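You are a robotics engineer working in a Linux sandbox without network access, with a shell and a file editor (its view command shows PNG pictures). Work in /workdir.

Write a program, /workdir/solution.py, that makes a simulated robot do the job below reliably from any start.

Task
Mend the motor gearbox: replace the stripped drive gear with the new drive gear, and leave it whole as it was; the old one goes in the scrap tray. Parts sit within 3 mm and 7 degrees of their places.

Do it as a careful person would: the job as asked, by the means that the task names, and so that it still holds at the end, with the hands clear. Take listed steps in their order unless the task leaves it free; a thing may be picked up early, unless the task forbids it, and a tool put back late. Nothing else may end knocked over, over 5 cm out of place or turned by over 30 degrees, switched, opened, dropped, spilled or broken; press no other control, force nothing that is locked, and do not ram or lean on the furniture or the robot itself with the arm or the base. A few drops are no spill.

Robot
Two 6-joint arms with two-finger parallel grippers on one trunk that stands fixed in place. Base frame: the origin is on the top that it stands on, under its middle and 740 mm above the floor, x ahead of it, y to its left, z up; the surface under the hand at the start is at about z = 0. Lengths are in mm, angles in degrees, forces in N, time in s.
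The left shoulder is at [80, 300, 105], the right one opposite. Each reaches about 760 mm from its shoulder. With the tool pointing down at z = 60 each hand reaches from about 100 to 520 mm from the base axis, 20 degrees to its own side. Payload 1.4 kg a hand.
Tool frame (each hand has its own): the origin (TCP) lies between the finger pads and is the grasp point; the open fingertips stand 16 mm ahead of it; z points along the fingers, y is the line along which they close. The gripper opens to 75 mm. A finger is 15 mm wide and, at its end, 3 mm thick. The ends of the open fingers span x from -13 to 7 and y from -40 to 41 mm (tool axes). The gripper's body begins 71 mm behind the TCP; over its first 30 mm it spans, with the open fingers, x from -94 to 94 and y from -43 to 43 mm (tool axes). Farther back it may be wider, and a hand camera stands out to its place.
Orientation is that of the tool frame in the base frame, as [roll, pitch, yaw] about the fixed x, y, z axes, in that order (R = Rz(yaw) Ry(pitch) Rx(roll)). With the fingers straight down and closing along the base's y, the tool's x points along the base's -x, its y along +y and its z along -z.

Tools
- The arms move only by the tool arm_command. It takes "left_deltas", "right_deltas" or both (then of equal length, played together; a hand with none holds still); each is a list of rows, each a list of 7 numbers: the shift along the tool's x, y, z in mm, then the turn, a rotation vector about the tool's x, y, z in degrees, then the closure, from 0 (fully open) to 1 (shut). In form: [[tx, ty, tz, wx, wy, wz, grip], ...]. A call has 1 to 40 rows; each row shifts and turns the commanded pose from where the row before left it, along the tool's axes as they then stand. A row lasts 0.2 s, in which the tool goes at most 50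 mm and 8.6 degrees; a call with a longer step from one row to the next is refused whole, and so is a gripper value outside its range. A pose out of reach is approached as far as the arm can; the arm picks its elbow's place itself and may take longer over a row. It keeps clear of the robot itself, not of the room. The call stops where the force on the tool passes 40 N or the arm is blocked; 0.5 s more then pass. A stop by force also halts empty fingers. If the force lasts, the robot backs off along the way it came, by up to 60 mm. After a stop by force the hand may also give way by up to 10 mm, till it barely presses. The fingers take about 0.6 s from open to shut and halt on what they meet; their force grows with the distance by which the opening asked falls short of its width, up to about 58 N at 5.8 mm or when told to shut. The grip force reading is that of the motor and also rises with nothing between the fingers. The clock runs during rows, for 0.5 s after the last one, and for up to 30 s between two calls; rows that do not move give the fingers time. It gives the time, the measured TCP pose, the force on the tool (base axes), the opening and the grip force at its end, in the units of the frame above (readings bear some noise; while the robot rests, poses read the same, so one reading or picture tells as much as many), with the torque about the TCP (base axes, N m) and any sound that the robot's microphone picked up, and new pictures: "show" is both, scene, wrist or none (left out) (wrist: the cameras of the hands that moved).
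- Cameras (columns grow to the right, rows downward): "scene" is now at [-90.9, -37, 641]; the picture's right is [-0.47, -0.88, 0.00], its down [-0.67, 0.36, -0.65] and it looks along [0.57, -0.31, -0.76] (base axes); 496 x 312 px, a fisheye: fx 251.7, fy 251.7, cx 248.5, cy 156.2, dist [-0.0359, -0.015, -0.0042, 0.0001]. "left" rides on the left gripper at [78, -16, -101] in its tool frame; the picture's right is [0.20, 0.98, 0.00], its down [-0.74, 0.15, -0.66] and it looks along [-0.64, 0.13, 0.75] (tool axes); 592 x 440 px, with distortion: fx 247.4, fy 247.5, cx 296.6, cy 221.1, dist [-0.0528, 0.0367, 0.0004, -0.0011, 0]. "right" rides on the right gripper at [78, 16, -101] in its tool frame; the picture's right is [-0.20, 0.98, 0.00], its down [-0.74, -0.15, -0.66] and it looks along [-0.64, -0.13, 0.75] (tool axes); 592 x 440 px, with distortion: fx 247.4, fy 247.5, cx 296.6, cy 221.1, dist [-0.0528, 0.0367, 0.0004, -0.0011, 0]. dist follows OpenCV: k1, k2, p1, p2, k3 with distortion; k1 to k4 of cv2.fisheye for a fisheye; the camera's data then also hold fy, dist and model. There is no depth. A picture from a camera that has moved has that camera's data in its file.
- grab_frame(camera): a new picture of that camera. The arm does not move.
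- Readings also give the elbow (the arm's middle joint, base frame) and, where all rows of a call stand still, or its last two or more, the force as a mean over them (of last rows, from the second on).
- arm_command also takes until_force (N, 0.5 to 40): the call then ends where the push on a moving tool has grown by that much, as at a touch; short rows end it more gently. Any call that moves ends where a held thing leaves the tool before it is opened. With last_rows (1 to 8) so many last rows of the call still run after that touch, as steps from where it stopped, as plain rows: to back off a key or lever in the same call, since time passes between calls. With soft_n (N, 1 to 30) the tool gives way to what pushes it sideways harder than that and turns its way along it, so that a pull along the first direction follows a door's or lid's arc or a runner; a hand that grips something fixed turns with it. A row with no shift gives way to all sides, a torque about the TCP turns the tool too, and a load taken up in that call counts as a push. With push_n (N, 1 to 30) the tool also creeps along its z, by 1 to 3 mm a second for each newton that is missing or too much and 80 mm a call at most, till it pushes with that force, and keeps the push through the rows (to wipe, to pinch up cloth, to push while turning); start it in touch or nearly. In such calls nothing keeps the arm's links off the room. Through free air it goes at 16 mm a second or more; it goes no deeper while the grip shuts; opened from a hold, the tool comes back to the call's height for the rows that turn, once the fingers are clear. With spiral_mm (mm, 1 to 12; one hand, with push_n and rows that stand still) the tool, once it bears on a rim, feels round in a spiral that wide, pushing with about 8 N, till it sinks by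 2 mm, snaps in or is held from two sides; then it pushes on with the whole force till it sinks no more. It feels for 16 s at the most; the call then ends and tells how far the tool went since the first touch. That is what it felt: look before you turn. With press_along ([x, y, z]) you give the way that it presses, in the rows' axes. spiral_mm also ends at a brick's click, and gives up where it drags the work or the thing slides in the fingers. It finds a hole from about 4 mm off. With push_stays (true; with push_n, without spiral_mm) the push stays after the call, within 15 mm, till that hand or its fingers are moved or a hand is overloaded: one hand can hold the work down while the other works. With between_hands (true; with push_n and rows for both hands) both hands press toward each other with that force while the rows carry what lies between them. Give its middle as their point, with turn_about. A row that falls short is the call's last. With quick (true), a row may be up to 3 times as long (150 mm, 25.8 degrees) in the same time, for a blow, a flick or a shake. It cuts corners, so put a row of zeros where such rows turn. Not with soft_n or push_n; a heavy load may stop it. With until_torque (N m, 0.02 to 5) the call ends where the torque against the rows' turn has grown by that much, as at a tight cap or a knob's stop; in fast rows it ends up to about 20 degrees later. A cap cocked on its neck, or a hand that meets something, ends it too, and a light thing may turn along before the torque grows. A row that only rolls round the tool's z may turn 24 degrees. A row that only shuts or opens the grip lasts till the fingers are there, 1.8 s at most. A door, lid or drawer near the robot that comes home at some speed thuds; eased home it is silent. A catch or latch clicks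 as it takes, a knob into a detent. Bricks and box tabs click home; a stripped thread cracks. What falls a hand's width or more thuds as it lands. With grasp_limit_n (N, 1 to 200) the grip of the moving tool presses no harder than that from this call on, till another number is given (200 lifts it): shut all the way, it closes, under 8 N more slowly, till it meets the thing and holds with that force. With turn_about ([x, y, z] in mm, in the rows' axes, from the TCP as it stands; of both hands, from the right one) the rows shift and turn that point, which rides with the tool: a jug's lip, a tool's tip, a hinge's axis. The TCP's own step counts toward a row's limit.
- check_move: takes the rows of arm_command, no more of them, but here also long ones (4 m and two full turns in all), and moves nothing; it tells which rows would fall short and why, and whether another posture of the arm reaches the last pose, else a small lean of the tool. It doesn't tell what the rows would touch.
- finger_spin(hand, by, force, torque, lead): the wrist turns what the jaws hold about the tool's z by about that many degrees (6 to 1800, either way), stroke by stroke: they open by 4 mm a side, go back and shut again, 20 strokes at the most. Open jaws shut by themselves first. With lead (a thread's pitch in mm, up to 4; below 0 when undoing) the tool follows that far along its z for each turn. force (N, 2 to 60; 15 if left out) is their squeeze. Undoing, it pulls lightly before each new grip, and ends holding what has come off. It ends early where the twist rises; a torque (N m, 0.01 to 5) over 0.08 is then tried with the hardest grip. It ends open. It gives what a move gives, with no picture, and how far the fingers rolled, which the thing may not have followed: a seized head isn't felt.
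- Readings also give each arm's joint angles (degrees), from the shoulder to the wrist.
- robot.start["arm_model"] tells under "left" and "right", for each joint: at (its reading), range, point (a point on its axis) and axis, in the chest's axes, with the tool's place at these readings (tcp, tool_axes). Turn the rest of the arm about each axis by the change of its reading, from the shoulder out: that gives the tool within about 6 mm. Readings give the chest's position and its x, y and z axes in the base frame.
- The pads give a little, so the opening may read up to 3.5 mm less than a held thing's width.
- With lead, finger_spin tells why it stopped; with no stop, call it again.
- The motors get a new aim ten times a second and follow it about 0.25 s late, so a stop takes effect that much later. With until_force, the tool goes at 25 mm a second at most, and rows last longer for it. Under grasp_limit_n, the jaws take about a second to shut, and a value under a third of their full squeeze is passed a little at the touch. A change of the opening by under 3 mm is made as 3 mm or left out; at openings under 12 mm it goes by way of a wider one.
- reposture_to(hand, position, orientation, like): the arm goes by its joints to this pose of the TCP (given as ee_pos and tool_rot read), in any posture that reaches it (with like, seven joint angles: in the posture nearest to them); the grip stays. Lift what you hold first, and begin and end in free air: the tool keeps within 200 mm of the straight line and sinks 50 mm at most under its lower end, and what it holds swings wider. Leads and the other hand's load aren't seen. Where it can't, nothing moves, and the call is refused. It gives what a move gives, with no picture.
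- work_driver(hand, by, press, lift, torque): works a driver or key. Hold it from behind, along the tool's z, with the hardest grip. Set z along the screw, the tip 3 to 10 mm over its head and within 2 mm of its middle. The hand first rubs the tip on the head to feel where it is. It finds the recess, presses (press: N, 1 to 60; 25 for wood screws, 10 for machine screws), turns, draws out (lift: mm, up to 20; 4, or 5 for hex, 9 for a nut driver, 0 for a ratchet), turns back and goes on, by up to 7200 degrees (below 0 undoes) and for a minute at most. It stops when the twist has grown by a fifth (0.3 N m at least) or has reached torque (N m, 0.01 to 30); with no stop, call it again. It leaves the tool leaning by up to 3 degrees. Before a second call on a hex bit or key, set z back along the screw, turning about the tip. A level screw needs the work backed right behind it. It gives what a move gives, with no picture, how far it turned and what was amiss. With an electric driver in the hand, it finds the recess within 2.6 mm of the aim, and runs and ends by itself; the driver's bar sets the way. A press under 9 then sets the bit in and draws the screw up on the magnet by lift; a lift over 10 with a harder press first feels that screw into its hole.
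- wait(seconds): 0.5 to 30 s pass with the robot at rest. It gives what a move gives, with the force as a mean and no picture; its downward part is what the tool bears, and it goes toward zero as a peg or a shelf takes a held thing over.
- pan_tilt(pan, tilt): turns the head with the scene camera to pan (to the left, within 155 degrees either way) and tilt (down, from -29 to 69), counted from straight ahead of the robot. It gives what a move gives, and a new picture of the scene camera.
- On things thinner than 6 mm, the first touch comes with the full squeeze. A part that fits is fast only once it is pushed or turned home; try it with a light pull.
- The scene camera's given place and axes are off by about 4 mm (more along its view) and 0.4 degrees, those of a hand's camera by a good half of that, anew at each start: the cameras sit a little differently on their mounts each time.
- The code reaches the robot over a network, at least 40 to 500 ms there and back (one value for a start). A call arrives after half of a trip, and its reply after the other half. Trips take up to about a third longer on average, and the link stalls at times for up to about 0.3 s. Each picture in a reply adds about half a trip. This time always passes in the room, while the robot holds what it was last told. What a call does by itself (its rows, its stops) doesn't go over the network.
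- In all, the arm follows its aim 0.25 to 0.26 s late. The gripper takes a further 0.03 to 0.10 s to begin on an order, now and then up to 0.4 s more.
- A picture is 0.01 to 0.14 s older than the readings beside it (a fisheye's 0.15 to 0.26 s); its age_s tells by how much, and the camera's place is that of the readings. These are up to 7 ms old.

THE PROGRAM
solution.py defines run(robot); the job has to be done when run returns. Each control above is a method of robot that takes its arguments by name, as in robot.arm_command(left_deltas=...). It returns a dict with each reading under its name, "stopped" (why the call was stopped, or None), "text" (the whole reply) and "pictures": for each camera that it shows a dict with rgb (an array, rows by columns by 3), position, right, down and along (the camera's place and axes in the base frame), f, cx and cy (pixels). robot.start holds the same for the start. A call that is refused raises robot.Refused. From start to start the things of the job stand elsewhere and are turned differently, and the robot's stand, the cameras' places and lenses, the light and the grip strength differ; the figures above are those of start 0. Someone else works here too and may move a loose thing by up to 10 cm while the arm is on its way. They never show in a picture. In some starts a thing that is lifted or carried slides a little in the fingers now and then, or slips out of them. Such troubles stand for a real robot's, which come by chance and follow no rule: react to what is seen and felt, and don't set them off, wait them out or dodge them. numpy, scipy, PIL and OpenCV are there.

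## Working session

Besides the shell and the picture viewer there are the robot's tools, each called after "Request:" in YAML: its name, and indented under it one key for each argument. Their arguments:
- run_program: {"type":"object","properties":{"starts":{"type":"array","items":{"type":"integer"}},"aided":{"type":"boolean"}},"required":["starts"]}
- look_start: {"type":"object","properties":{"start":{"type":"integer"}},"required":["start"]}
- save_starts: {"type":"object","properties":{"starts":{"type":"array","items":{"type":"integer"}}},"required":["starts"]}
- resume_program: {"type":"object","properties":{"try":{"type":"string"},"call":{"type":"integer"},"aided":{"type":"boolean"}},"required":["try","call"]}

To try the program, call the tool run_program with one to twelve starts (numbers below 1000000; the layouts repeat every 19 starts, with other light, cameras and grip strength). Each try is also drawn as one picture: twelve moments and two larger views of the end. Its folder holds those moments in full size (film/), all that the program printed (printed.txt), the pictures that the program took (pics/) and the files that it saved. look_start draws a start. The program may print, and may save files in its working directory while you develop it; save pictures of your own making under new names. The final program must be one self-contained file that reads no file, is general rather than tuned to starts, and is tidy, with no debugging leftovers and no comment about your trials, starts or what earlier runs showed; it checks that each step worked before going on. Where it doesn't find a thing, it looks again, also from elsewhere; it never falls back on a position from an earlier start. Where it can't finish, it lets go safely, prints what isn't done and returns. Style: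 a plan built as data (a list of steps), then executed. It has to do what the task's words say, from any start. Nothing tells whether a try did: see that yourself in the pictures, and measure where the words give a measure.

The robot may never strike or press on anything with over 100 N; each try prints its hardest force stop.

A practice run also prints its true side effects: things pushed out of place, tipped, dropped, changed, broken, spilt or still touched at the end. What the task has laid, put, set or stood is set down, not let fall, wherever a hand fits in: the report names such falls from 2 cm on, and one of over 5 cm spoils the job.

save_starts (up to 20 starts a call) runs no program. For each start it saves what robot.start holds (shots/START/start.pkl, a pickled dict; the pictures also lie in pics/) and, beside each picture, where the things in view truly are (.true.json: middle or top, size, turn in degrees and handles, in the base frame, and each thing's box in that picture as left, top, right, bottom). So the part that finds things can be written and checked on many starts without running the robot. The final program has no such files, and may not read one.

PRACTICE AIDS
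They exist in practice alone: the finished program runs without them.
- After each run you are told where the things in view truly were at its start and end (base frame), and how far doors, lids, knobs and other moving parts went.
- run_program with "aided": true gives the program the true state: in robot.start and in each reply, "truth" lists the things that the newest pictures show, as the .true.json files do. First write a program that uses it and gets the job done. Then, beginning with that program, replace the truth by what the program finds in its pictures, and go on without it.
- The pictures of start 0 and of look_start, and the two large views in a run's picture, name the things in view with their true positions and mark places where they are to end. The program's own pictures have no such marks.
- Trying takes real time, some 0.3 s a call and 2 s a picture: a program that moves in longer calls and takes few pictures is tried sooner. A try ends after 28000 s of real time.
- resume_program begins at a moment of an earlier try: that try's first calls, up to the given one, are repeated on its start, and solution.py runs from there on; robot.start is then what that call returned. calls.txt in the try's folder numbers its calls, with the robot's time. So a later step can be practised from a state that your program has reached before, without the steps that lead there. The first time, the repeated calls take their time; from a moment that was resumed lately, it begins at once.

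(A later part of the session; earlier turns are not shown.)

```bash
        """Steps of the best kind that can be done, as (skill, arguments): each by another grasp."""
        part, held = self.part, isinstance(self.part.parent, Arm)
        holds = cache(lambda margin, every: [(part.parent, hold_of(part.parent))] if held
                      else list(self.planner.holds(part, part.pose(), margin, every)))
        for sequel in (partial(self.direct, spin=False), self.direct, self.relay, self.handover, self.dump):
            any_found = False
            for margin in MARGINS:
                for arm, grasp in holds(margin, isinstance(sequel, partial) and self.target.name == "case"):
                    for step in islice(sequel(arm, grasp, margin), 1):
                        any_found = True
                        yield step if held else ("take", arm, part, grasp)
            if any_found:
                return

    def seats(self, arm, grasp, margin, parent, courses):
        """The places on `parent` at which a part can be stood by this grasp; with no `courses`, turned as it was."""
        part, base, socket = self.part, pose_of(parent), socket_of(self.part, parent)
        if grasp.tool[2, 2] > -0.6 or part.name == "armature" and not socket:
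            return
        for spot in [socket.place] if socket else self.spots(arm, part, parent):
            away = arm.polar(carry(base, spot))[0] - heading(base[:3, 0]) - course_of(grasp.tool)
            for yaw in [0] if courses is None else away + courses:
                seat = upright(*spot[:2], yaw, spot[2])
                if self.planner.suits(arm, part, base @ seat, grasp, margin):
                    yield seat

    def direct(self, arm, grasp, margin, spin=True):
        """Straight to the target; on the case a part is turned as it was, unless it is round and may `spin`."""
        courses = COURSES if socket_of(self.part, self.target) else COURSES[:5]
        if self.target.name == "case" and (not spin or self.part.name == "cover"):
            courses = None
        return (("put", arm, self.target, seat) for seat in self.seats(arm, grasp, margin, self.target, courses))

    def goes_direct_from(self, x, y, z, yaw):
        holds = self.planner.holds(self.part, upright(x, y, yaw, z), 3, False)
        return any(next(self.direct(arm, grasp, 3), None) for arm, grasp in holds)

    def relay(self, arm, grasp, margin):
        """To a place from which the other hand or another grasp can take it on."""
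        for parent in [None] if self.part.name != "armature" else self.bench.sockets(self.part).keys() - {self.target}:
            for seat in self.seats(arm, grasp, margin, parent, COURSES):
                pose = pose_of(parent) @ seat
                if self.leads_on(*pose[:3, 3].round(), heading(pose[:3, 0]) // 5 * 5 * (self.part.name == "cover")):
                    yield "put", arm, parent, seat

    def handover(self, arm, grasp, margin):
        """To the other hand, which takes it by a grasp that can stand it upright."""
        part, other, stance = self.part, self.bench.other(arm), STANCES[self.part.name][0]
        mine = np.vstack([placed(arm.balls(grasp.width), [grasp.tool]),
                          placed(arm.balls(grasp.spread()), [grasp.backed(by) for by in (0, 15, 30)])])
        seconds = []
        for course, pitch, higher in product(range(0, 360, stance.period or 30), sorted({*stance.pitches, 52}),
                                             range(0, max(1, int(part.height - stance.toe - 14)), 8)[:3]):
            second = grasp_of(stance, course, pitch, higher)
            sight_line = np.linspace(carry(second.tool, other.mount[:3, 3]), second.pivot[:3, 3], 8)[:-2]
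            theirs = np.vstack([placed(other.balls(second.width), [second.tool]), np.c_[sight_line, np.full(6, 4)],
                                placed(other.balls(second.spread()), [second.backed(by) for by in (0, 15, 30)])])
            seconds.append((min(gap_of(mine, theirs), 15) - 0.2 * higher, second))
        for gap, second in sorted(seconds, key=lambda pair: -pair[0])[:30]:
            if gap > margin / 2 - 1:
                yield from (("hand_over", arm, second, pose) for pose in self.meetings(arm, grasp, second, margin))

    def meetings(self, arm, grasp, second, margin):
        """Poses of the part in free air at which both hands can work on it."""
        other, ours, theirs = self.bench.other(arm), grasp.tool[:3, 2], second.tool[:3, 2]
        for dip, swing, x, z in product((45, 70, 20, 0), (0, 20, -20), (300, 240), (270, 220)):
            across, onward = turn(UP * swing) @ (0, -arm.outward, 0), tool_axes(swing, dip)[:, 2]
            rotation = axes_of(across, onward) @ axes_of(ours - theirs, ours + theirs).T
            pose = frame((x, 0, z) - rotation @ second.pivot[:3, 3], rotation)
            tools = [(hand, pose @ each.backed(by)) for hand, each in ((arm, grasp), (other, second)) for by in (0, BACK_OFF)]
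            if ((pose @ second.tool @ other.mount)[2, 2] < 0.25
                    and all(hand.joints_for(tool, margin=5 + margin) is not None for hand, tool in tools)
                    and all(self.planner.room(hand, placed(hand.balls(FULL_WIDTH), [tool]), self.part) > ROOM
                            for hand, tool in tools)):
                yield pose

    def dump(self, arm, grasp, margin):
        """To a free spot of the table just as it is held, which lays down a ring that stood on its edge."""
        for pitch, spot in product((52, 70, 88), self.spots(arm, self.part, None)):
            pose = frame(rotation=tool_axes(arm.polar(spot)[0], pitch)) @ inverse(grasp.tool)
            lowest = min(carry(pose, self.part.outline)[:, 2].min(), carry(pose @ grasp.tool, (5.7, 0, 16))[2] - 1.5)
            seat = shifted(pose, spot - (*self.part.centre(pose)[:2], lowest))
            if self.planner.suits(arm, self.part, seat, grasp, margin):
                yield "put", arm, None, seat

''')
open('/workdir/src/j_skill.py','w').write('''
# ----------------------------------------------------------------------------- skills

HELD_DOUBT = (0.7, 0.4, 0.6, 0.6, 0.8, 0.4)  # along the fingers' course, across it and up; and about these
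POSTURE_DOUBT = (0.2, 0.3, 0.3, 1.5, 1.5, 1.0)  # of the joints' offsets in a posture that is new to an arm
GLANCES = ((320, 60, 0), (330, 260, 0), (380, -130, 0))  # where the head looks
SWEEP = [np.array((x, y, 0.0)) for x in (150, 310, 470) for y in range(-330, 620, 185)]  # and where the hands do
TRIES = 7


class Worker:
    """What the robot can do with the things on the bench. Each skill checks its outcome and raises Mishap."""

    def __init__(self, robot):
        self.bench = Bench(robot)
        self.planner = Planner(self.bench)
        self.exits = {}  # for a hand at its work, the direction in which it leaves and the level at which it is free
        self.parked = set()
        self.vouched = set()  # things that were missed, but then found where they had been
        self.failures = 0  # in the present step

    # ---- going about

    def look(self, arm, *expected):
        """Learns from a hand's picture, which must not speak against the things that it should show."""
        self.bench.look(arm)
        for thing in (thing for each in expected if each for thing in each.lineage()):
            loose = thing.name != "rest" and not isinstance(thing.parent, Arm)
            if loose and thing not in self.vouched and self.bench.seen.get(thing, 1) < GONE:
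                raise Lost(thing)

    def leave(self, arm):
        """Takes a hand straight out from its work."""
        direction, level = self.exits.get(arm, (UP, 0))
        for _ in range(3):
            short = level - arm.pose()[:3, 3] @ direction
            if short > 4:
                arm.go(shifted(arm.pose(), short * direction), pace=8 if arm.held else 15)
        self.exits.pop(arm, None)

    def park(self, arm):
        if arm not in self.parked:
            self.leave(arm)
            arm.follow(self.planner.route(arm, parking(arm)), pace=20 if arm.held else 35, look=False)
            self.parked.add(arm)

    def travel(self, arm, goal):
        if not self.bench.other(arm).offers:
            self.park(self.bench.other(arm))
        self.leave(arm)
        self.parked.discard(arm)
        arm.follow(self.planner.route(arm, goal), pace=20 if arm.held else 35)

    def settle(self, arm, aim, within, *expected):
        """Brings the tool to a pose that each new picture may correct."""
        for _ in range(4):
            if span(arm.pose(), aim()) < 4 * within and np.linalg.norm(gap_between(arm.pose(), aim())[:3]) < within:
                break
            arm.go(aim(), pace=12)
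            self.look(arm, *expected)

    def begin(self):
        for arm in self.bench.arms:
            arm.find_mount(self.bench.rng)
        self.clear()

    def clear(self):
        for arm in sorted(self.bench.arms, key=lambda arm: arm.offers):
            self.park(arm)

    # ---- finding

    def views_of(self, point, count):
        """Brings a free hand's camera to bear on a point from one side after another."""
        free = [arm for arm in self.bench.nearest(point) if not arm.held]
        for arm, aside in product(free, (0, 45, -45, 80, -80)):
            arm.opening = 15
            goal = self.planner.vantage(arm, point, aside) if count else None
            if goal is not None:
                self.travel(arm, goal)
                count -= 1
                yield arm

    def first_views(self, search):
        """Cameras that bear on where a thing was last seen, then on the whole table."""
        last = GLANCES[0] if search.thing.last_seen is None else search.thing.last_seen[:3, 3] * (1, 1, 0)
        if search.is_part:
            yield from (arm for arm in self.bench.arms if arm not in self.parked)
            yield from self.views_of(last + UP * 15, 1)
        for point in GLANCES[:1 if search.is_part else None]:
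            self.clear()
            self.bench.head.aim_at(point)
            yield self.bench.head
        for point in sorted(SWEEP, key=lambda point: np.linalg.norm(point - last)):
            yield from self.views_of(point, 1)

    def all_views(self, search):
        """After each first view, close views of what seems to be the thing, for as long as it seems so."""
        for camera in self.first_views(search):
            yield camera
            while (point := search.hunch()) is not None:
                for arm in self.views_of(point, 4):
                    yield arm
                    if not any(lead.score > PROMISING for lead in search.near(point, 30)):
                        break

    def find(self, thing):
        """Looks for a thing until the pictures leave no doubt."""
        search = Search(self.bench, thing)
        for camera in self.all_views(search):
            search.add(self.bench.look(camera))
            if search.settled():
                break
        if search.best(LIKELY) is None:
            raise Stuck(f"the {thing.name} was not found")
        self.bench.adopt(thing, search.best(LIKELY).pose)
        if thing.last_seen is not None and span(thing.last_seen, thing.pose()) < 8:
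            self.vouched.add(thing)
        self.bench.look(camera)

    def notice(self, thing):
        """Looks with the head for a thing that only has to be kept clear of."""
        search = Search(self.bench, thing)
        for point in GLANCES:
            if not search.settled():
                self.bench.head.aim_at(point)
                search.add(self.bench.look(self.bench.head))
        if search.settled():
            self.bench.adopt(thing, search.best(LIKELY).pose)

    def survey(self, thing):
        """Looks at a thing from close by, which also tells how the arm's readings are off."""
        point = carry(thing.pose(), UP * thing.height / 2)
        arm = self.bench.nearest(point)[0]
        for aside in (20, -20):
            goal = self.planner.vantage(arm, point, aside)
            if goal is not None:
                self.travel(arm, goal)
                self.look(arm, thing)

    # ---- taking and putting

    def seize(self, arm, part, grasp, way_out, distance):
        """Comes in on a part from `distance` along `way_out`, and grips it."""
        def aim(by):
            return shifted(part.pose() @ grasp.tool, by * way_out)

        arm.opening = grasp.spread()
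        self.travel(arm, aim(distance))
        self.look(arm, part)
        self.settle(arm, partial(aim, distance), 3, part)
        self.exits[arm] = way_out, aim(distance)[:3, 3] @ way_out
        for short in (0, 2, 3.5):  # fingers that meet a wider part under this one try higher up
            self.settle(arm, partial(aim, short), 1.3, part)
            arm.grip(0)
            excess = arm.width - grasp.width
            if -3.5 < excess < 2.5:
                seat = inverse(arm.pose()) @ part.pose()
                part.put(arm, shifted(seat, carry(seat, grasp.pivot[:3, 3]) * (0, -1, 0)), HELD_DOUBT, grasp.pivot)
                arm.held, arm.held_width = part, arm.width
                arm.bear(WEIGHTS[part.name])
                return
            arm.grip(grasp.spread(), look=False)
            if excess < 0:
                break
        raise Lost(part)

    @staticmethod
    def let_go(arm):
        arm.held = None
        arm.bear(0)
        arm.grip(min(arm.held_width + JAW_GAP, FULL_WIDTH), look=False)

    def take(self, arm, part, grasp):
        """Grips a part and lifts it clear."""
        self.seize(arm, part, grasp, UP, self.planner.rise(part, part.pose(), grasp))
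        self.leave(arm)
        self.look(arm)

    def hand_over(self, arm, grasp, pose):
        """Holds the part out at this pose, and has the other hand take it by this grasp."""
        part, other = arm.held, self.bench.other(arm)
        self.travel(arm, pose @ hold_of(arm).tool)
        self.look(arm)
        arm.offers = True
        for each in (arm, other):
            self.bench.belief.blur(each.offsets, POSTURE_DOUBT)
        self.seize(other, part, grasp, -(part.pose() @ grasp.tool)[:3, 2], BACK_OFF)
        self.exits = {arm: (-arm.pose()[:3, 2], BACK_OFF - arm.pose()[:3, 3] @ arm.pose()[:3, 2])}
        arm.offers, other.offers = False, True
        self.let_go(arm)
        self.park(arm)
        other.offers = False
        for each in (arm, other):
            self.bench.belief.blur(each.offsets, POSTURE_DOUBT)
        self.look(other)

    def feel(self, arm, centre, radius):
        """Rubs the held part round on the rim that it rests on, pressing lightly, for it to sink in."""
        angles = np.arange(0, 541, 30)
        radii = radius * np.minimum(1, np.minimum(angles, 540 - angles) / 90)
        poses = [shifted(centre, size * bearing(angle)) for angle, size in zip(angles, radii)]
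        arm.play(arm.through(poses)[1:], press=WEIGHTS[arm.held.name] + 1.5)

    def lower(self, arm, aim, within, home):
        """Lowers the held part to a pose, feeling for the way where it is held up; `home` presses it down there."""
        press = WEIGHTS[arm.held.name] + 1.5
        arm.go(aim(), pace=5, press=press * home)
        for radius in (0, 2, 3, 4.5, 6, None):
            self.look(arm)
            high = arm.pose()[2, 3] - aim()[2, 3]
            if high < within:
                return
            if radius == 0:
                arm.go(aim(), pace=5, press=press)
            elif radius:
                self.feel(arm, above(aim(), high - 1), radius)
        raise Mishap(f"the {arm.held.name} stays {high:.0f} mm high")

    def put(self, arm, parent, seat):
        """Sets the held part down, lets go and makes sure that it stays."""
        part = arm.held
        socket, rise = socket_of(part, parent), self.planner.rise(part, pose_of(parent) @ seat, hold_of(arm))
        first, *stops = [stop - seat[2, 3] for stop in socket.stops] if socket else [8]

        def aim(height):
            return above(pose_of(parent) @ seat, height) @ hold_of(arm).tool

        self.travel(arm, aim(rise))
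        self.look(arm, parent)
        self.exits[arm] = UP, aim(rise)[2, 3]
        self.settle(arm, partial(aim, first), 0.9 if socket else 3, parent)
        for stop in stops:
            self.lower(arm, partial(aim, stop), 2.5, False)
        self.lower(arm, partial(aim, 0), 1.8 if socket else 7, True)
        where = inverse(pose_of(parent)) @ part.pose()
        part.strayed = False
        if socket:
            self.bench.mount(part, parent)
            part.seat = seat
        elif lean_of(seat) < 1:
            part.put(parent, upright(*where[:2, 3], heading(where[:3, 0]), seat[2, 3]), flat(1.2, 1.5 * (part.name == "cover")))
        else:
            part.lose()
        self.let_go(arm)
        self.leave(arm)
        if part.known():
            self.look(arm, part)
        else:
            self.find(part)

    def move(self, part, target):
        """Takes a part to its target: by way of the table or the other hand where no single grasp will do."""
        for _ in range(12):
            if part.parent is target and not part.strayed:
                return
            steps = list(islice(Errand(self.planner, part, target).steps(), 1 + 2 * self.failures))
            if not steps:
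                break
            skill, *arguments = steps[-1]
            getattr(self, skill)(*arguments)
        if target.name != "tray" or isinstance(part.parent, Arm) or self.bench.floors(part.centre(part.pose())[None])[0][0] is not target:
            raise Stuck(f"the {part.name} cannot be brought to the {target.name}")

    def confirm(self, part, target):
        """Looks once more that a part is on its target."""
        self.survey(part)
        self.move(part, target)

    # ---- mishaps

    def free_hands(self):
        """Takes both hands out from their work; one that has lost its part opens first."""
        for arm in self.bench.arms:
            if arm.slipped() and arm.held.parent is arm:
                arm.held.lose()
            if arm.held and arm.held.parent is not arm:
                self.let_go(arm)
        for arm in self.bench.arms:
            self.leave(arm)
        if any(arm.offers for arm in self.bench.arms):
            self.clear()
        for arm in self.bench.arms:
            arm.offers = False

    def regain(self, mishap):
        """After a mishap: finds what is missing, and sets a part that would not go in aside to be taken anew."""
        things = self.bench.things
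        if isinstance(mishap, Lost) and not isinstance(mishap.thing.parent, Arm):
            mishap.thing.lose()
        self.free_hands()
        for name in (*FIXTURES, *STANCES):
            if things[name].seat is None and things[name].last_seen is not None:
                self.find(things[name])
        for arm in self.bench.arms:
            if arm.held and not isinstance(mishap, Lost):
                self.move(arm.held, things["rest" if arm.held.name == "armature" else "board"])

    def perform(self, skill, names):
        """Does one step of the plan, trying again after each mishap."""
        mishap, self.vouched = None, set()
        for self.failures in range(TRIES):
            try:
                if mishap:
                    self.regain(mishap)
                return getattr(self, skill)(*(self.bench.things[name] for name in names))
            except Mishap as error:
                print(f"{skill} {' to '.join(names)}: {error}")
                mishap = error
        raise Stuck(mishap)

    def give_up(self):
        """Sets down what is held, and takes the hands clear."""
        for _ in range(3):
            try:
                self.free_hands()
                for arm in self.bench.arms:
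                    if arm.held:
                        errand = Errand(self.planner, arm.held, None)
                        for _, *arguments in islice(errand.dump(arm, hold_of(arm), 0), 1):
                            self.put(*arguments)
                return self.clear()
            except (Mishap, Stuck) as error:
                print(f"letting go: {error}")

''')
open('/workdir/src/k_run.py','w').write('''
# ----------------------------------------------------------------------------- the job

PLAN = [
    ("begin",),
    ("find", "tray"), ("find", "spares"), ("find", "board"), ("find", "case"), ("notice", "easel"),
    ("survey", "tray"), ("survey", "board"), ("survey", "case"),
    ("move", "coil", "board"),
    ("move", "armature", "rest"),
    ("move", "cover", "board"),
    ("move", "bearing", "board"),
    ("move", "ratchet", "board"),
    ("move", "spacer", "board"),
    ("move", "old gear", "tray"),
    ("move", "new gear", "case"),
    ("move", "spacer", "case"),
    ("move", "ratchet", "case"),
    ("move", "bearing", "case"),
    ("move", "cover", "case"),
    ("move", "armature", "case"),
    ("move", "coil", "case"),
    ("confirm", "old gear", "tray"),
    ("clear",),
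]


def run(robot):
    worker = Worker(robot)
    for number, (skill, *names) in enumerate(PLAN):
        try:
            worker.perform(skill, names)
        except Stuck as reason:
            worker.give_up()
            print(f"Stopped, as {reason}. Not done:", "; ".join(" ".join(step) for step in PLAN[number:]))
            return
    print("Done.")
''')
EOF
cat > pl.py <<'EOF'
# offline: plan the whole job on the true layouts
from vz import *
import json
N={'case':'drill gear case','board':'strip-down board','spares':'spares board','tray':'scrap tray'}
def truth(n): return {t['name']:t for f in glob.glob(f'/workdir/shots/{n}/pics/*.true.json') for t in json.load(open(f))['things']}
class Sim:
    def __init__(s,n):
        s.W=Worker(Fake(n)); s.B=s.W.bench; s.P=s.W.planner; s.T=s.B.things; tr=truth(n); s.out=[]; s.worst=999
        for a in s.B.arms: s.goto(a,parking(a),False); s.W.parked.add(a)
        s.worst=999; s.out=[]
        s.ok=all(v in tr for v in N.values())
        if not s.ok: return
        for k,v in N.items(): s.T[k].put(None,upright(*tr[v]['centre'][:2],tr[v]['yaw']),flat(1,1))
        e=tr['gearbox leaflet']; s.T['easel'].put(None,upright(*e['centre'][:2],e['yaw'])@frame((0,-96,0)),flat(1,1))
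    def goto(s,arm,goal,other=True):
        o=s.B.other(arm); P=s.P
        if other and o not in s.W.parked and not o.offers: s.goto(o,parking(o),False); s.W.parked.add(o)
        s.W.parked.discard(arm)
        path=P.route(arm,goal); poses=[arm.pose(joints=j) for j in path]; r=P.room(arm,placed(P.load(arm),poses)); s.worst=min(s.worst,r)
        if r<3: s.out.append('<room %.0f ends %.0f %.0f>'%(r,P.room(arm,placed(P.load(arm),[arm.pose()])),P.room(arm,placed(P.load(arm),[goal]))))
        arm.joints=path[-1]; return max(p[2,3] for p in poses)
    def hold(s,arm,part,g): part.put(arm,inverse(g.tool),HELD_DOUBT,g.pivot); arm.held=part; arm.width=arm.held_width=g.width; arm.opening=0
    def move(s,part,target):
        P=s.P
        for _ in range(10):
            if part.parent is target and not part.strayed: return True
            t0=time.time(); step=next(Errand(P,part,target).steps(),None); dt=time.time()-t0
            if step is None: raise Mishap('no way '+part.name)
            sk,arm,*a=step; f=lambda t:'%s%d/%d/p%d'%(arm.side[0].upper(),arm.polar(t[:3,3])[1],wrap(course_of(t)-arm.polar(t[:3,3])[0]),round(np.degrees(np.arcsin(-t[2,2]))))
            if sk=='take':
                g=a[1]; arm.opening=arm.width=g.spread(); src=part.pose(); s.goto(arm,above(src@g.tool,P.rise(part,src,g))); s.hold(arm,part,g); s.out.append(part.name[:5]+' '+f(src@g.tool))
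            elif sk=='put':
                to,seat=a; g=hold_of(arm); dst=pose_of(to)@seat; z=s.goto(arm,above(dst@g.tool,P.rise(part,dst,g))); s.out[-1]+='>'+f(dst@g.tool)+' z%d'%z+('' if to is target else ' VIA %s'%(to.name if to else 'table'))
                part.put(to,seat,flat(1)); arm.held=None; arm.width=arm.opening=g.spread(); part.strayed=False
                if lean_of(seat)>1:
                    s.out[-1]+=' DUMP%d'%lean_of(seat)
                    if part.height<20 and abs(lean_of(seat)-90)>18: s.B.adopt(part,upright(*seat[:2,3])@STANCES[part.name][0 if lean_of(seat)<90 or part.name!='ratchet' else 2].pose())
                    else:
                        st,foot=footing(part.name,part.turned(seat,UP*heading(-seat[2,:2])) if part.name!='cover' else seat); s.B.adopt(part,upright(*foot[:2,3],heading(foot[:3,0]))@st.pose())
            else:
                g,pose=a; o=s.B.other(arm); mine=hold_of(arm); s.goto(arm,pose@mine.tool); arm.offers=True; o.opening=o.width=g.spread(); s.goto(o,pose@g.backed(BACK_OFF)); o.joints=o.joints_for(pose@g.tool)
                s.out[-1]+=' HAND %s %s ang%d p%d'%(arm.joints.round(),o.joints.round(),np.degrees(np.arccos(mine.tool[:3,2]@g.tool[:3,2])),np.degrees(np.arcsin(-g.tool[2,2])))
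                s.hold(o,part,g); arm.held=None; arm.offers=False; o.offers=True; arm.width=arm.opening=mine.spread(); arm.joints=arm.joints_for(pose@mine.backed(BACK_OFF)); s.goto(arm,parking(arm)); s.W.parked.add(arm); o.offers=False
            if dt>3: s.out[-1]+=' (%.0fs)'%dt
        raise Mishap('loop '+part.name)
if __name__=='__main__':
  for n in map(int,sys.argv[1:]):
    t0=time.time(); S=Sim(n); T=S.T
    if not S.ok: print(n,'missing'); continue
    try:
      for skill,*names in PLAN:
        if skill in('survey','confirm'):
            th=T[names[0]]; point=carry(th.pose(),UP*th.height/2); arm=S.B.nearest(point)[0]
            for aside in (20,-20):
                g=S.P.vantage(arm,point,aside)
                if g is None: S.out.append('NOVANT '+th.name)
                else: S.goto(arm,g)
        if skill=='move': S.move(T[names[0]],T[names[1]])
    except Mishap as m: S.out.append('FAIL '+str(m))
    print(n,'%.0fs room %.0f'%(time.time()-t0,S.worst),' | '.join(S.out),flush=True)
EOF
(timeout 570 python pl.py 0 2 4 6 8 10 12 14 16 18 > /tmp/f0.txt 2>&1 &) ; timeout 570 python pl.py 1 3 5 7 9 11 13 15 17 > /tmp/f1.txt 2>&1; sleep 25; cat /tmp/f0.txt /tmp/f1.txt
```

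```text
0 46s room 6 coil L364/0/p56>L277/0/p56 z260 | armat L365/0/p60>L258/0/p60 z244 | cover L356/-39/p60>L220/30/p60 z168 | beari L350/0/p80>L324/-30/p80 z148 | ratch L348/0/p72>L222/15/p72 z199 | space L345/0/p58>L194/30/p58 z195 | old g R511/0/p64>R221/-30/p64 z207 | new g L449/0/p80>L350/8/p80 z159 | space L199/50/p80>L350/20/p80 z200 | ratch L222/15/p72>L348/0/p72 z199 | beari L324/-30/p80>L350/0/p80 z148 | cover L220/30/p60>L356/-39/p60 z168 | armat L258/0/p60>L365/0/p60 z244 | coil L277/0/p56>L364/0/p56 z260
2 45s room 13 coil L295/0/p56>L287/0/p56 z257 | armat L296/0/p60>L278/0/p60 z239 | cover L285/-1/p68>L204/30/p68 z164 | beari L275/0/p80>L286/0/p80 z148 | ratch L275/0/p80>L206/30/p80 z163 | space L275/0/p80>L230/0/p80 z177 | old g R403/0/p80>R255/0/p80 z169 | new g R369/0/p80>R403/7/p80 z155 | space L230/0/p80>L275/0/p80 z177 | ratch L206/30/p80>L275/0/p80 z163 | beari L286/0/p80>L275/0/p80 z148 | cover L204/30/p68>L285/-1/p68 z164 | armat L278/0/p60>L296/0/p60 z239 | coil L287/0/p56>L295/0/p56 z257
4 49s room 10 coil L287/0/p56>L289/0/p56 z257 | armat L288/0/p60>L350/0/p60 z240 | cover L279/-16/p75>L281/-15/p75 z163 | beari L268/0/p80>L353/0/p80 z151 | ratch L268/0/p80>L351/0/p80 z195 | space L268/0/p80>L338/15/p80 z179 | old g R451/0/p72>R328/0/p72 z167 | new g L462/0/p80>L268/20/p80 z175 | space L338/15/p80>L268/0/p80 z179 | ratch L351/0/p80>L268/0/p80 z195 | beari L353/0/p80>L268/0/p80 z151 | cover L281/-15/p75>L279/-16/p75 z163 | armat L350/0/p60>L288/0/p60 z240 | coil L289/0/p56>L287/0/p56 z257
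6 45s room 13 coil L315/0/p56>L289/0/p56 z257 | armat L316/0/p60>L326/0/p60 z239 | cover L318/-78/p68>L260/30/p68 z165 | beari L315/0/p80>L354/0/p80 z193 | ratch L315/0/p80>L310/-30/p80 z147 | space L315/0/p80>L345/15/p80 z192 | old g R435/0/p72>R256/0/p72 z174 | new g R363/30/p72>R436/-52/p72 z159 | space L345/15/p80>L315/0/p80 z192 | ratch L310/-30/p80>L315/0/p80 z147 | beari L354/0/p80>L315/0/p80 z193 | cover L260/30/p68>L318/-78/p68 z165 | armat L326/0/p60>L316/0/p60 z239 | coil L289/0/p56>L315/0/p56 z257
8 52s room 9 coil L291/0/p56>L281/0/p56 z257 | armat L292/0/p60>L323/0/p60 z239 | cover L294/-77/p68>L263/30/p68 z163 | beari L290/0/p80>L332/-15/p80 z193 | ratch L290/0/p80>L318/-30/p80 z147 | space L290/0/p80>L346/15/p80 z193 | old g L287/0/p64>L515/0/p64 z137 | new g L372/0/p80>L291/-47/p80 z158 | space L346/15/p80>L290/0/p80 z193 | ratch L318/-30/p80>L290/0/p80 z147 | beari L332/-15/p80>L290/0/p80 z193 | cover L263/30/p68>L294/-77/p68 z163 | armat L323/0/p60>L292/0/p60 z239 | coil L281/0/p56>L291/0/p56 z257
10 55s room 8 coil L337/0/p56>L281/0/p56 z258 | armat L338/0/p60>L307/0/p60 z239 | cover L335/-62/p68>L225/15/p68 z170 | beari L330/0/p80>L345/0/p80 z193 | ratch L330/0/p80>L328/30/p80 z192 | space L330/0/p80>L384/-15/p80 z148 | old g L326/0/p64>L514/0/p64 z135 | new g L406/0/p80>L330/-12/p80 z158 | space L384/-15/p80>L330/0/p80 z148 | ratch L328/30/p80>L330/0/p80 z192 | beari L345/0/p80>L330/0/p80 z193 | cover L225/15/p68>L335/-62/p68 z170 | armat L307/0/p60>L338/0/p60 z239 | coil L281/0/p56>L337/0/p56 z258
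12 44s room 8 coil L342/0/p56>L279/0/p56 z258 | armat L342/0/p60>L288/0/p60 z240 | cover L350/82/p68>L221/-30/p68 z200 | beari L351/0/p80>L289/0/p80 z149 | ratch L351/0/p80>L245/0/p80 z152 | space L351/0/p80>L207/15/p80 z155 | old g R511/0/p64>R305/0/p64 z188 | new g L451/0/p80>L352/-64/p80 z159 | space L207/15/p80>L351/0/p80 z155 | ratch L245/0/p80>L351/0/p80 z152 | beari L289/0/p80>L351/0/p80 z149 | cover L221/-30/p68>L350/82/p68 z200 | armat L288/0/p60>L342/0/p60 z240 | coil L279/0/p56>L342/0/p56 z258
14 46s room 10 coil L395/0/p56>L280/0/p56 z263 | armat L396/0/p60>L284/0/p60 z245 | cover L387/-31/p68>L200/30/p68 z190 | beari L378/0/p80>L284/0/p80 z152 | ratch L378/0/p80>L242/-30/p80 z156 | space L378/0/p80>L315/-30/p80 z179 | old g R537/0/p58>R357/0/p58 z180 | new g L463/0/p80>L378/11/p80 z156 | space L315/-30/p80>L378/0/p80 z179 | ratch L242/-30/p80>L378/0/p80 z156 | beari L284/0/p80>L378/0/p80 z152 | cover L200/30/p68>L387/-31/p68 z190 | armat L284/0/p60>L396/0/p60 z245 | coil L280/0/p56>L395/0/p56 z263
16 60s room 7 coil L387/0/p56>L281/0/p56 z262 | armat L388/0/p60>L317/0/p60 z241 | cover L391/-79/p75>L242/30/p75 z175 | beari L388/0/p80>L286/-30/p80 z153 | ratch L388/0/p80>L323/30/p80 z193 | space L388/0/p80>L346/0/p80 z178 | old g L384/0/p64>L553/-15/p64 z135 | new g L469/0/p80>L388/-15/p80 z156 | space L346/0/p80>L388/0/p80 z178 | ratch L323/30/p80>L388/0/p80 z193 | beari L286/-30/p80>L388/0/p80 z153 | cover L242/30/p75>L391/-79/p75 z175 | armat L317/0/p60>L388/0/p60 z241 | coil L281/0/p56>L387/0/p56 z262
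1 41s room 12 coil L373/0/p56>L279/0/p56 z260 | armat L374/0/p60>L314/0/p60 z240 | cover L367/-36/p75>L260/0/p75 z169 | beari L357/0/p80>L336/0/p80 z148 | ratch L357/0/p80>L349/0/p80 z192 | space L356/0/p72>L232/15/p72 z154 | old g R523/0/p64>R292/0/p64 z188 | new g L441/0/p80>L357/-9/p80 z159 | space L232/15/p72>L356/0/p72 z154 | ratch L349/0/p80>L357/0/p80 z192 | beari L336/0/p80>L357/0/p80 z148 | cover L260/0/p75>L367/-36/p75 z169 | armat L314/0/p60>L374/0/p60 z240 | coil L279/0/p56>L373/0/p56 z260
3 47s room -2 coil L342/0/p56>L283/0/p56 z258 | armat L343/0/p60>L277/0/p60 z240 | cover L335/-34/p68>L215/30/p68 z168 | beari L326/0/p80>L269/-15/p80 z149 | ratch L326/0/p80>L224/30/p80 z197 | space L326/0/p80>L313/-30/p80 z192 | <room -2 ends -2 28> | old g L322/0/p64>L562/0/p64 z179 | new g L428/0/p80>L326/11/p80 z160 | space L313/-30/p80>L326/0/p80 z192 | ratch L224/30/p80>L326/0/p80 z197 | beari L269/-15/p80>L326/0/p80 z149 | cover L215/30/p68>L335/-34/p68 z168 | armat L277/0/p60>L343/0/p60 z240 | coil L283/0/p56>L342/0/p56 z258
5 42s room 11 coil L334/0/p56>L287/0/p56 z257 | armat L335/0/p60>L282/0/p60 z240 | cover L336/-73/p68>L213/30/p68 z186 | beari L332/0/p80>L258/-15/p80 z150 | ratch L332/0/p80>L339/-15/p80 z162 | space L332/0/p80>L210/15/p80 z183 | old g R504/0/p64>R262/0/p64 z193 | new g L452/0/p80>L332/-35/p80 z161 | space L210/15/p80>L332/0/p80 z183 | ratch L339/-15/p80>L332/0/p80 z162 | beari L258/-15/p80>L332/0/p80 z150 | cover L213/30/p68>L336/-73/p68 z186 | armat L282/0/p60>L335/0/p60 z240 | coil L287/0/p56>L334/0/p56 z257
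7 53s room 4 coil L229/15/p56>L285/0/p56 z257 | armat L229/0/p60>L324/0/p60 z242 | cover L228/-65/p68>L285/0/p68 z162 | beari L223/0/p80>L334/-15/p80 z199 | ratch L221/0/p72>L234/30/p72 z147 | space L223/0/p80>L347/15/p80 z200 | old g R492/0/p64>R288/0/p64 z181 | new g L479/0/p80>L223/-8/p80 z188 | space L347/15/p80>L223/0/p80 z200 | ratch L234/30/p72>L221/0/p72 z147 | beari L334/-15/p80>L223/0/p80 z199 | cover L285/0/p68>L228/-65/p68 z162 | armat L324/0/p60>L229/0/p60 z242 | coil L285/0/p56>L229/15/p56 z257
9 48s room 13 coil L288/0/p56>L289/0/p56 z256 | armat L289/0/p60>L282/0/p60 z239 | cover L291/-77/p68>L216/30/p68 z166 | beari L288/0/p80>L266/-15/p80 z148 | ratch L288/0/p80>L342/0/p80 z178 | space L286/0/p72>L233/30/p72 z177 | old g R482/0/p72>R358/0/p72 z167 | new g L438/0/p80>L288/-41/p80 z168 | space L233/30/p72>L286/0/p72 z177 | ratch L342/0/p80>L288/0/p80 z178 | beari L266/-15/p80>L288/0/p80 z148 | cover L216/30/p68>L291/-77/p68 z166 | armat L282/0/p60>L289/0/p60 z239 | coil L289/0/p56>L288/0/p56 z256
11 50s room 12 coil L369/0/p56>L285/0/p56 z260 | armat L370/0/p60>L269/0/p60 z243 | cover L375/-87/p75>L188/30/p75 z201 | beari L374/0/p80>L273/0/p80 z153 | ratch L374/0/p80>L230/-30/p80 z157 | space L374/0/p80>L205/30/p80 z202 | old g R556/0/p58>R244/-15/p58 z213 | new g L478/0/p80>L374/-49/p80 z159 | space L205/30/p80>L374/0/p80 z202 | ratch L230/-30/p80>L374/0/p80 z157 | beari L273/0/p80>L374/0/p80 z153 | cover L188/30/p75>L375/-87/p75 z201 | armat L269/0/p60>L370/0/p60 z243 | coil L285/0/p56>L369/0/p56 z260
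13 43s room 11 coil L353/0/p56>L280/0/p56 z259 | armat L353/0/p60>L290/0/p60 z240 | cover L355/-75/p68>L214/30/p68 z174 | beari L351/0/p80>L261/-30/p80 z152 | ratch L351/0/p80>L341/0/p80 z177 | space L351/0/p80>L211/15/p80 z185 | old g R513/0/p64>R359/0/p64 z178 | new g L452/0/p80>L351/-27/p80 z159 | space L211/15/p80>L351/0/p80 z185 | ratch L341/0/p80>L351/0/p80 z177 | beari L261/-30/p80>L351/0/p80 z152 | cover L214/30/p68>L355/-75/p68 z174 | armat L290/0/p60>L353/0/p60 z240 | coil L280/0/p56>L353/0/p56 z259
15 44s room 13 coil L331/0/p56>L289/0/p56 z257 | armat L331/0/p60>L296/0/p60 z239 | cover L323/-35/p68>L264/0/p68 z164 | beari L315/0/p80>L227/30/p80 z151 | ratch L313/0/p72>L194/30/p72 z150 | space L315/0/p80>L217/-30/p80 z181 | old g R395/0/p80>R311/0/p80 z161 | new g R312/0/p80>R395/2/p80 z159 | space L217/-30/p80>L315/0/p80 z181 | ratch L196/50/p80>L315/20/p80 z151 | beari L227/30/p80>L315/0/p80 z151 | cover L264/0/p68>L323/-35/p68 z164 | armat L296/0/p60>L331/0/p60 z239 | coil L289/0/p56>L331/0/p56 z257
17 55s room 3 coil L332/0/p56>L278/0/p56 z258 | armat L333/0/p60>L280/0/p60 z240 | cover L324/-35/p68>L217/30/p68 z167 | beari L316/0/p80>L271/-15/p80 z149 | ratch L316/0/p80>L334/0/p80 z177 | space L314/0/p72>L226/30/p72 z180 | <room 3 ends 3 28> | old g L314/0/p72>L509/0/p72 z135 | new g L399/0/p80>L316/20/p80 z159 | space L228/50/p80>L316/20/p80 z180 | ratch L334/0/p80>L316/0/p80 z177 | beari L271/-15/p80>L316/0/p80 z149 | cover L217/30/p68>L324/-35/p68 z167 | armat L280/0/p60>L333/0/p60 z240 | coil L278/0/p56>L332/0/p56 z258
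```

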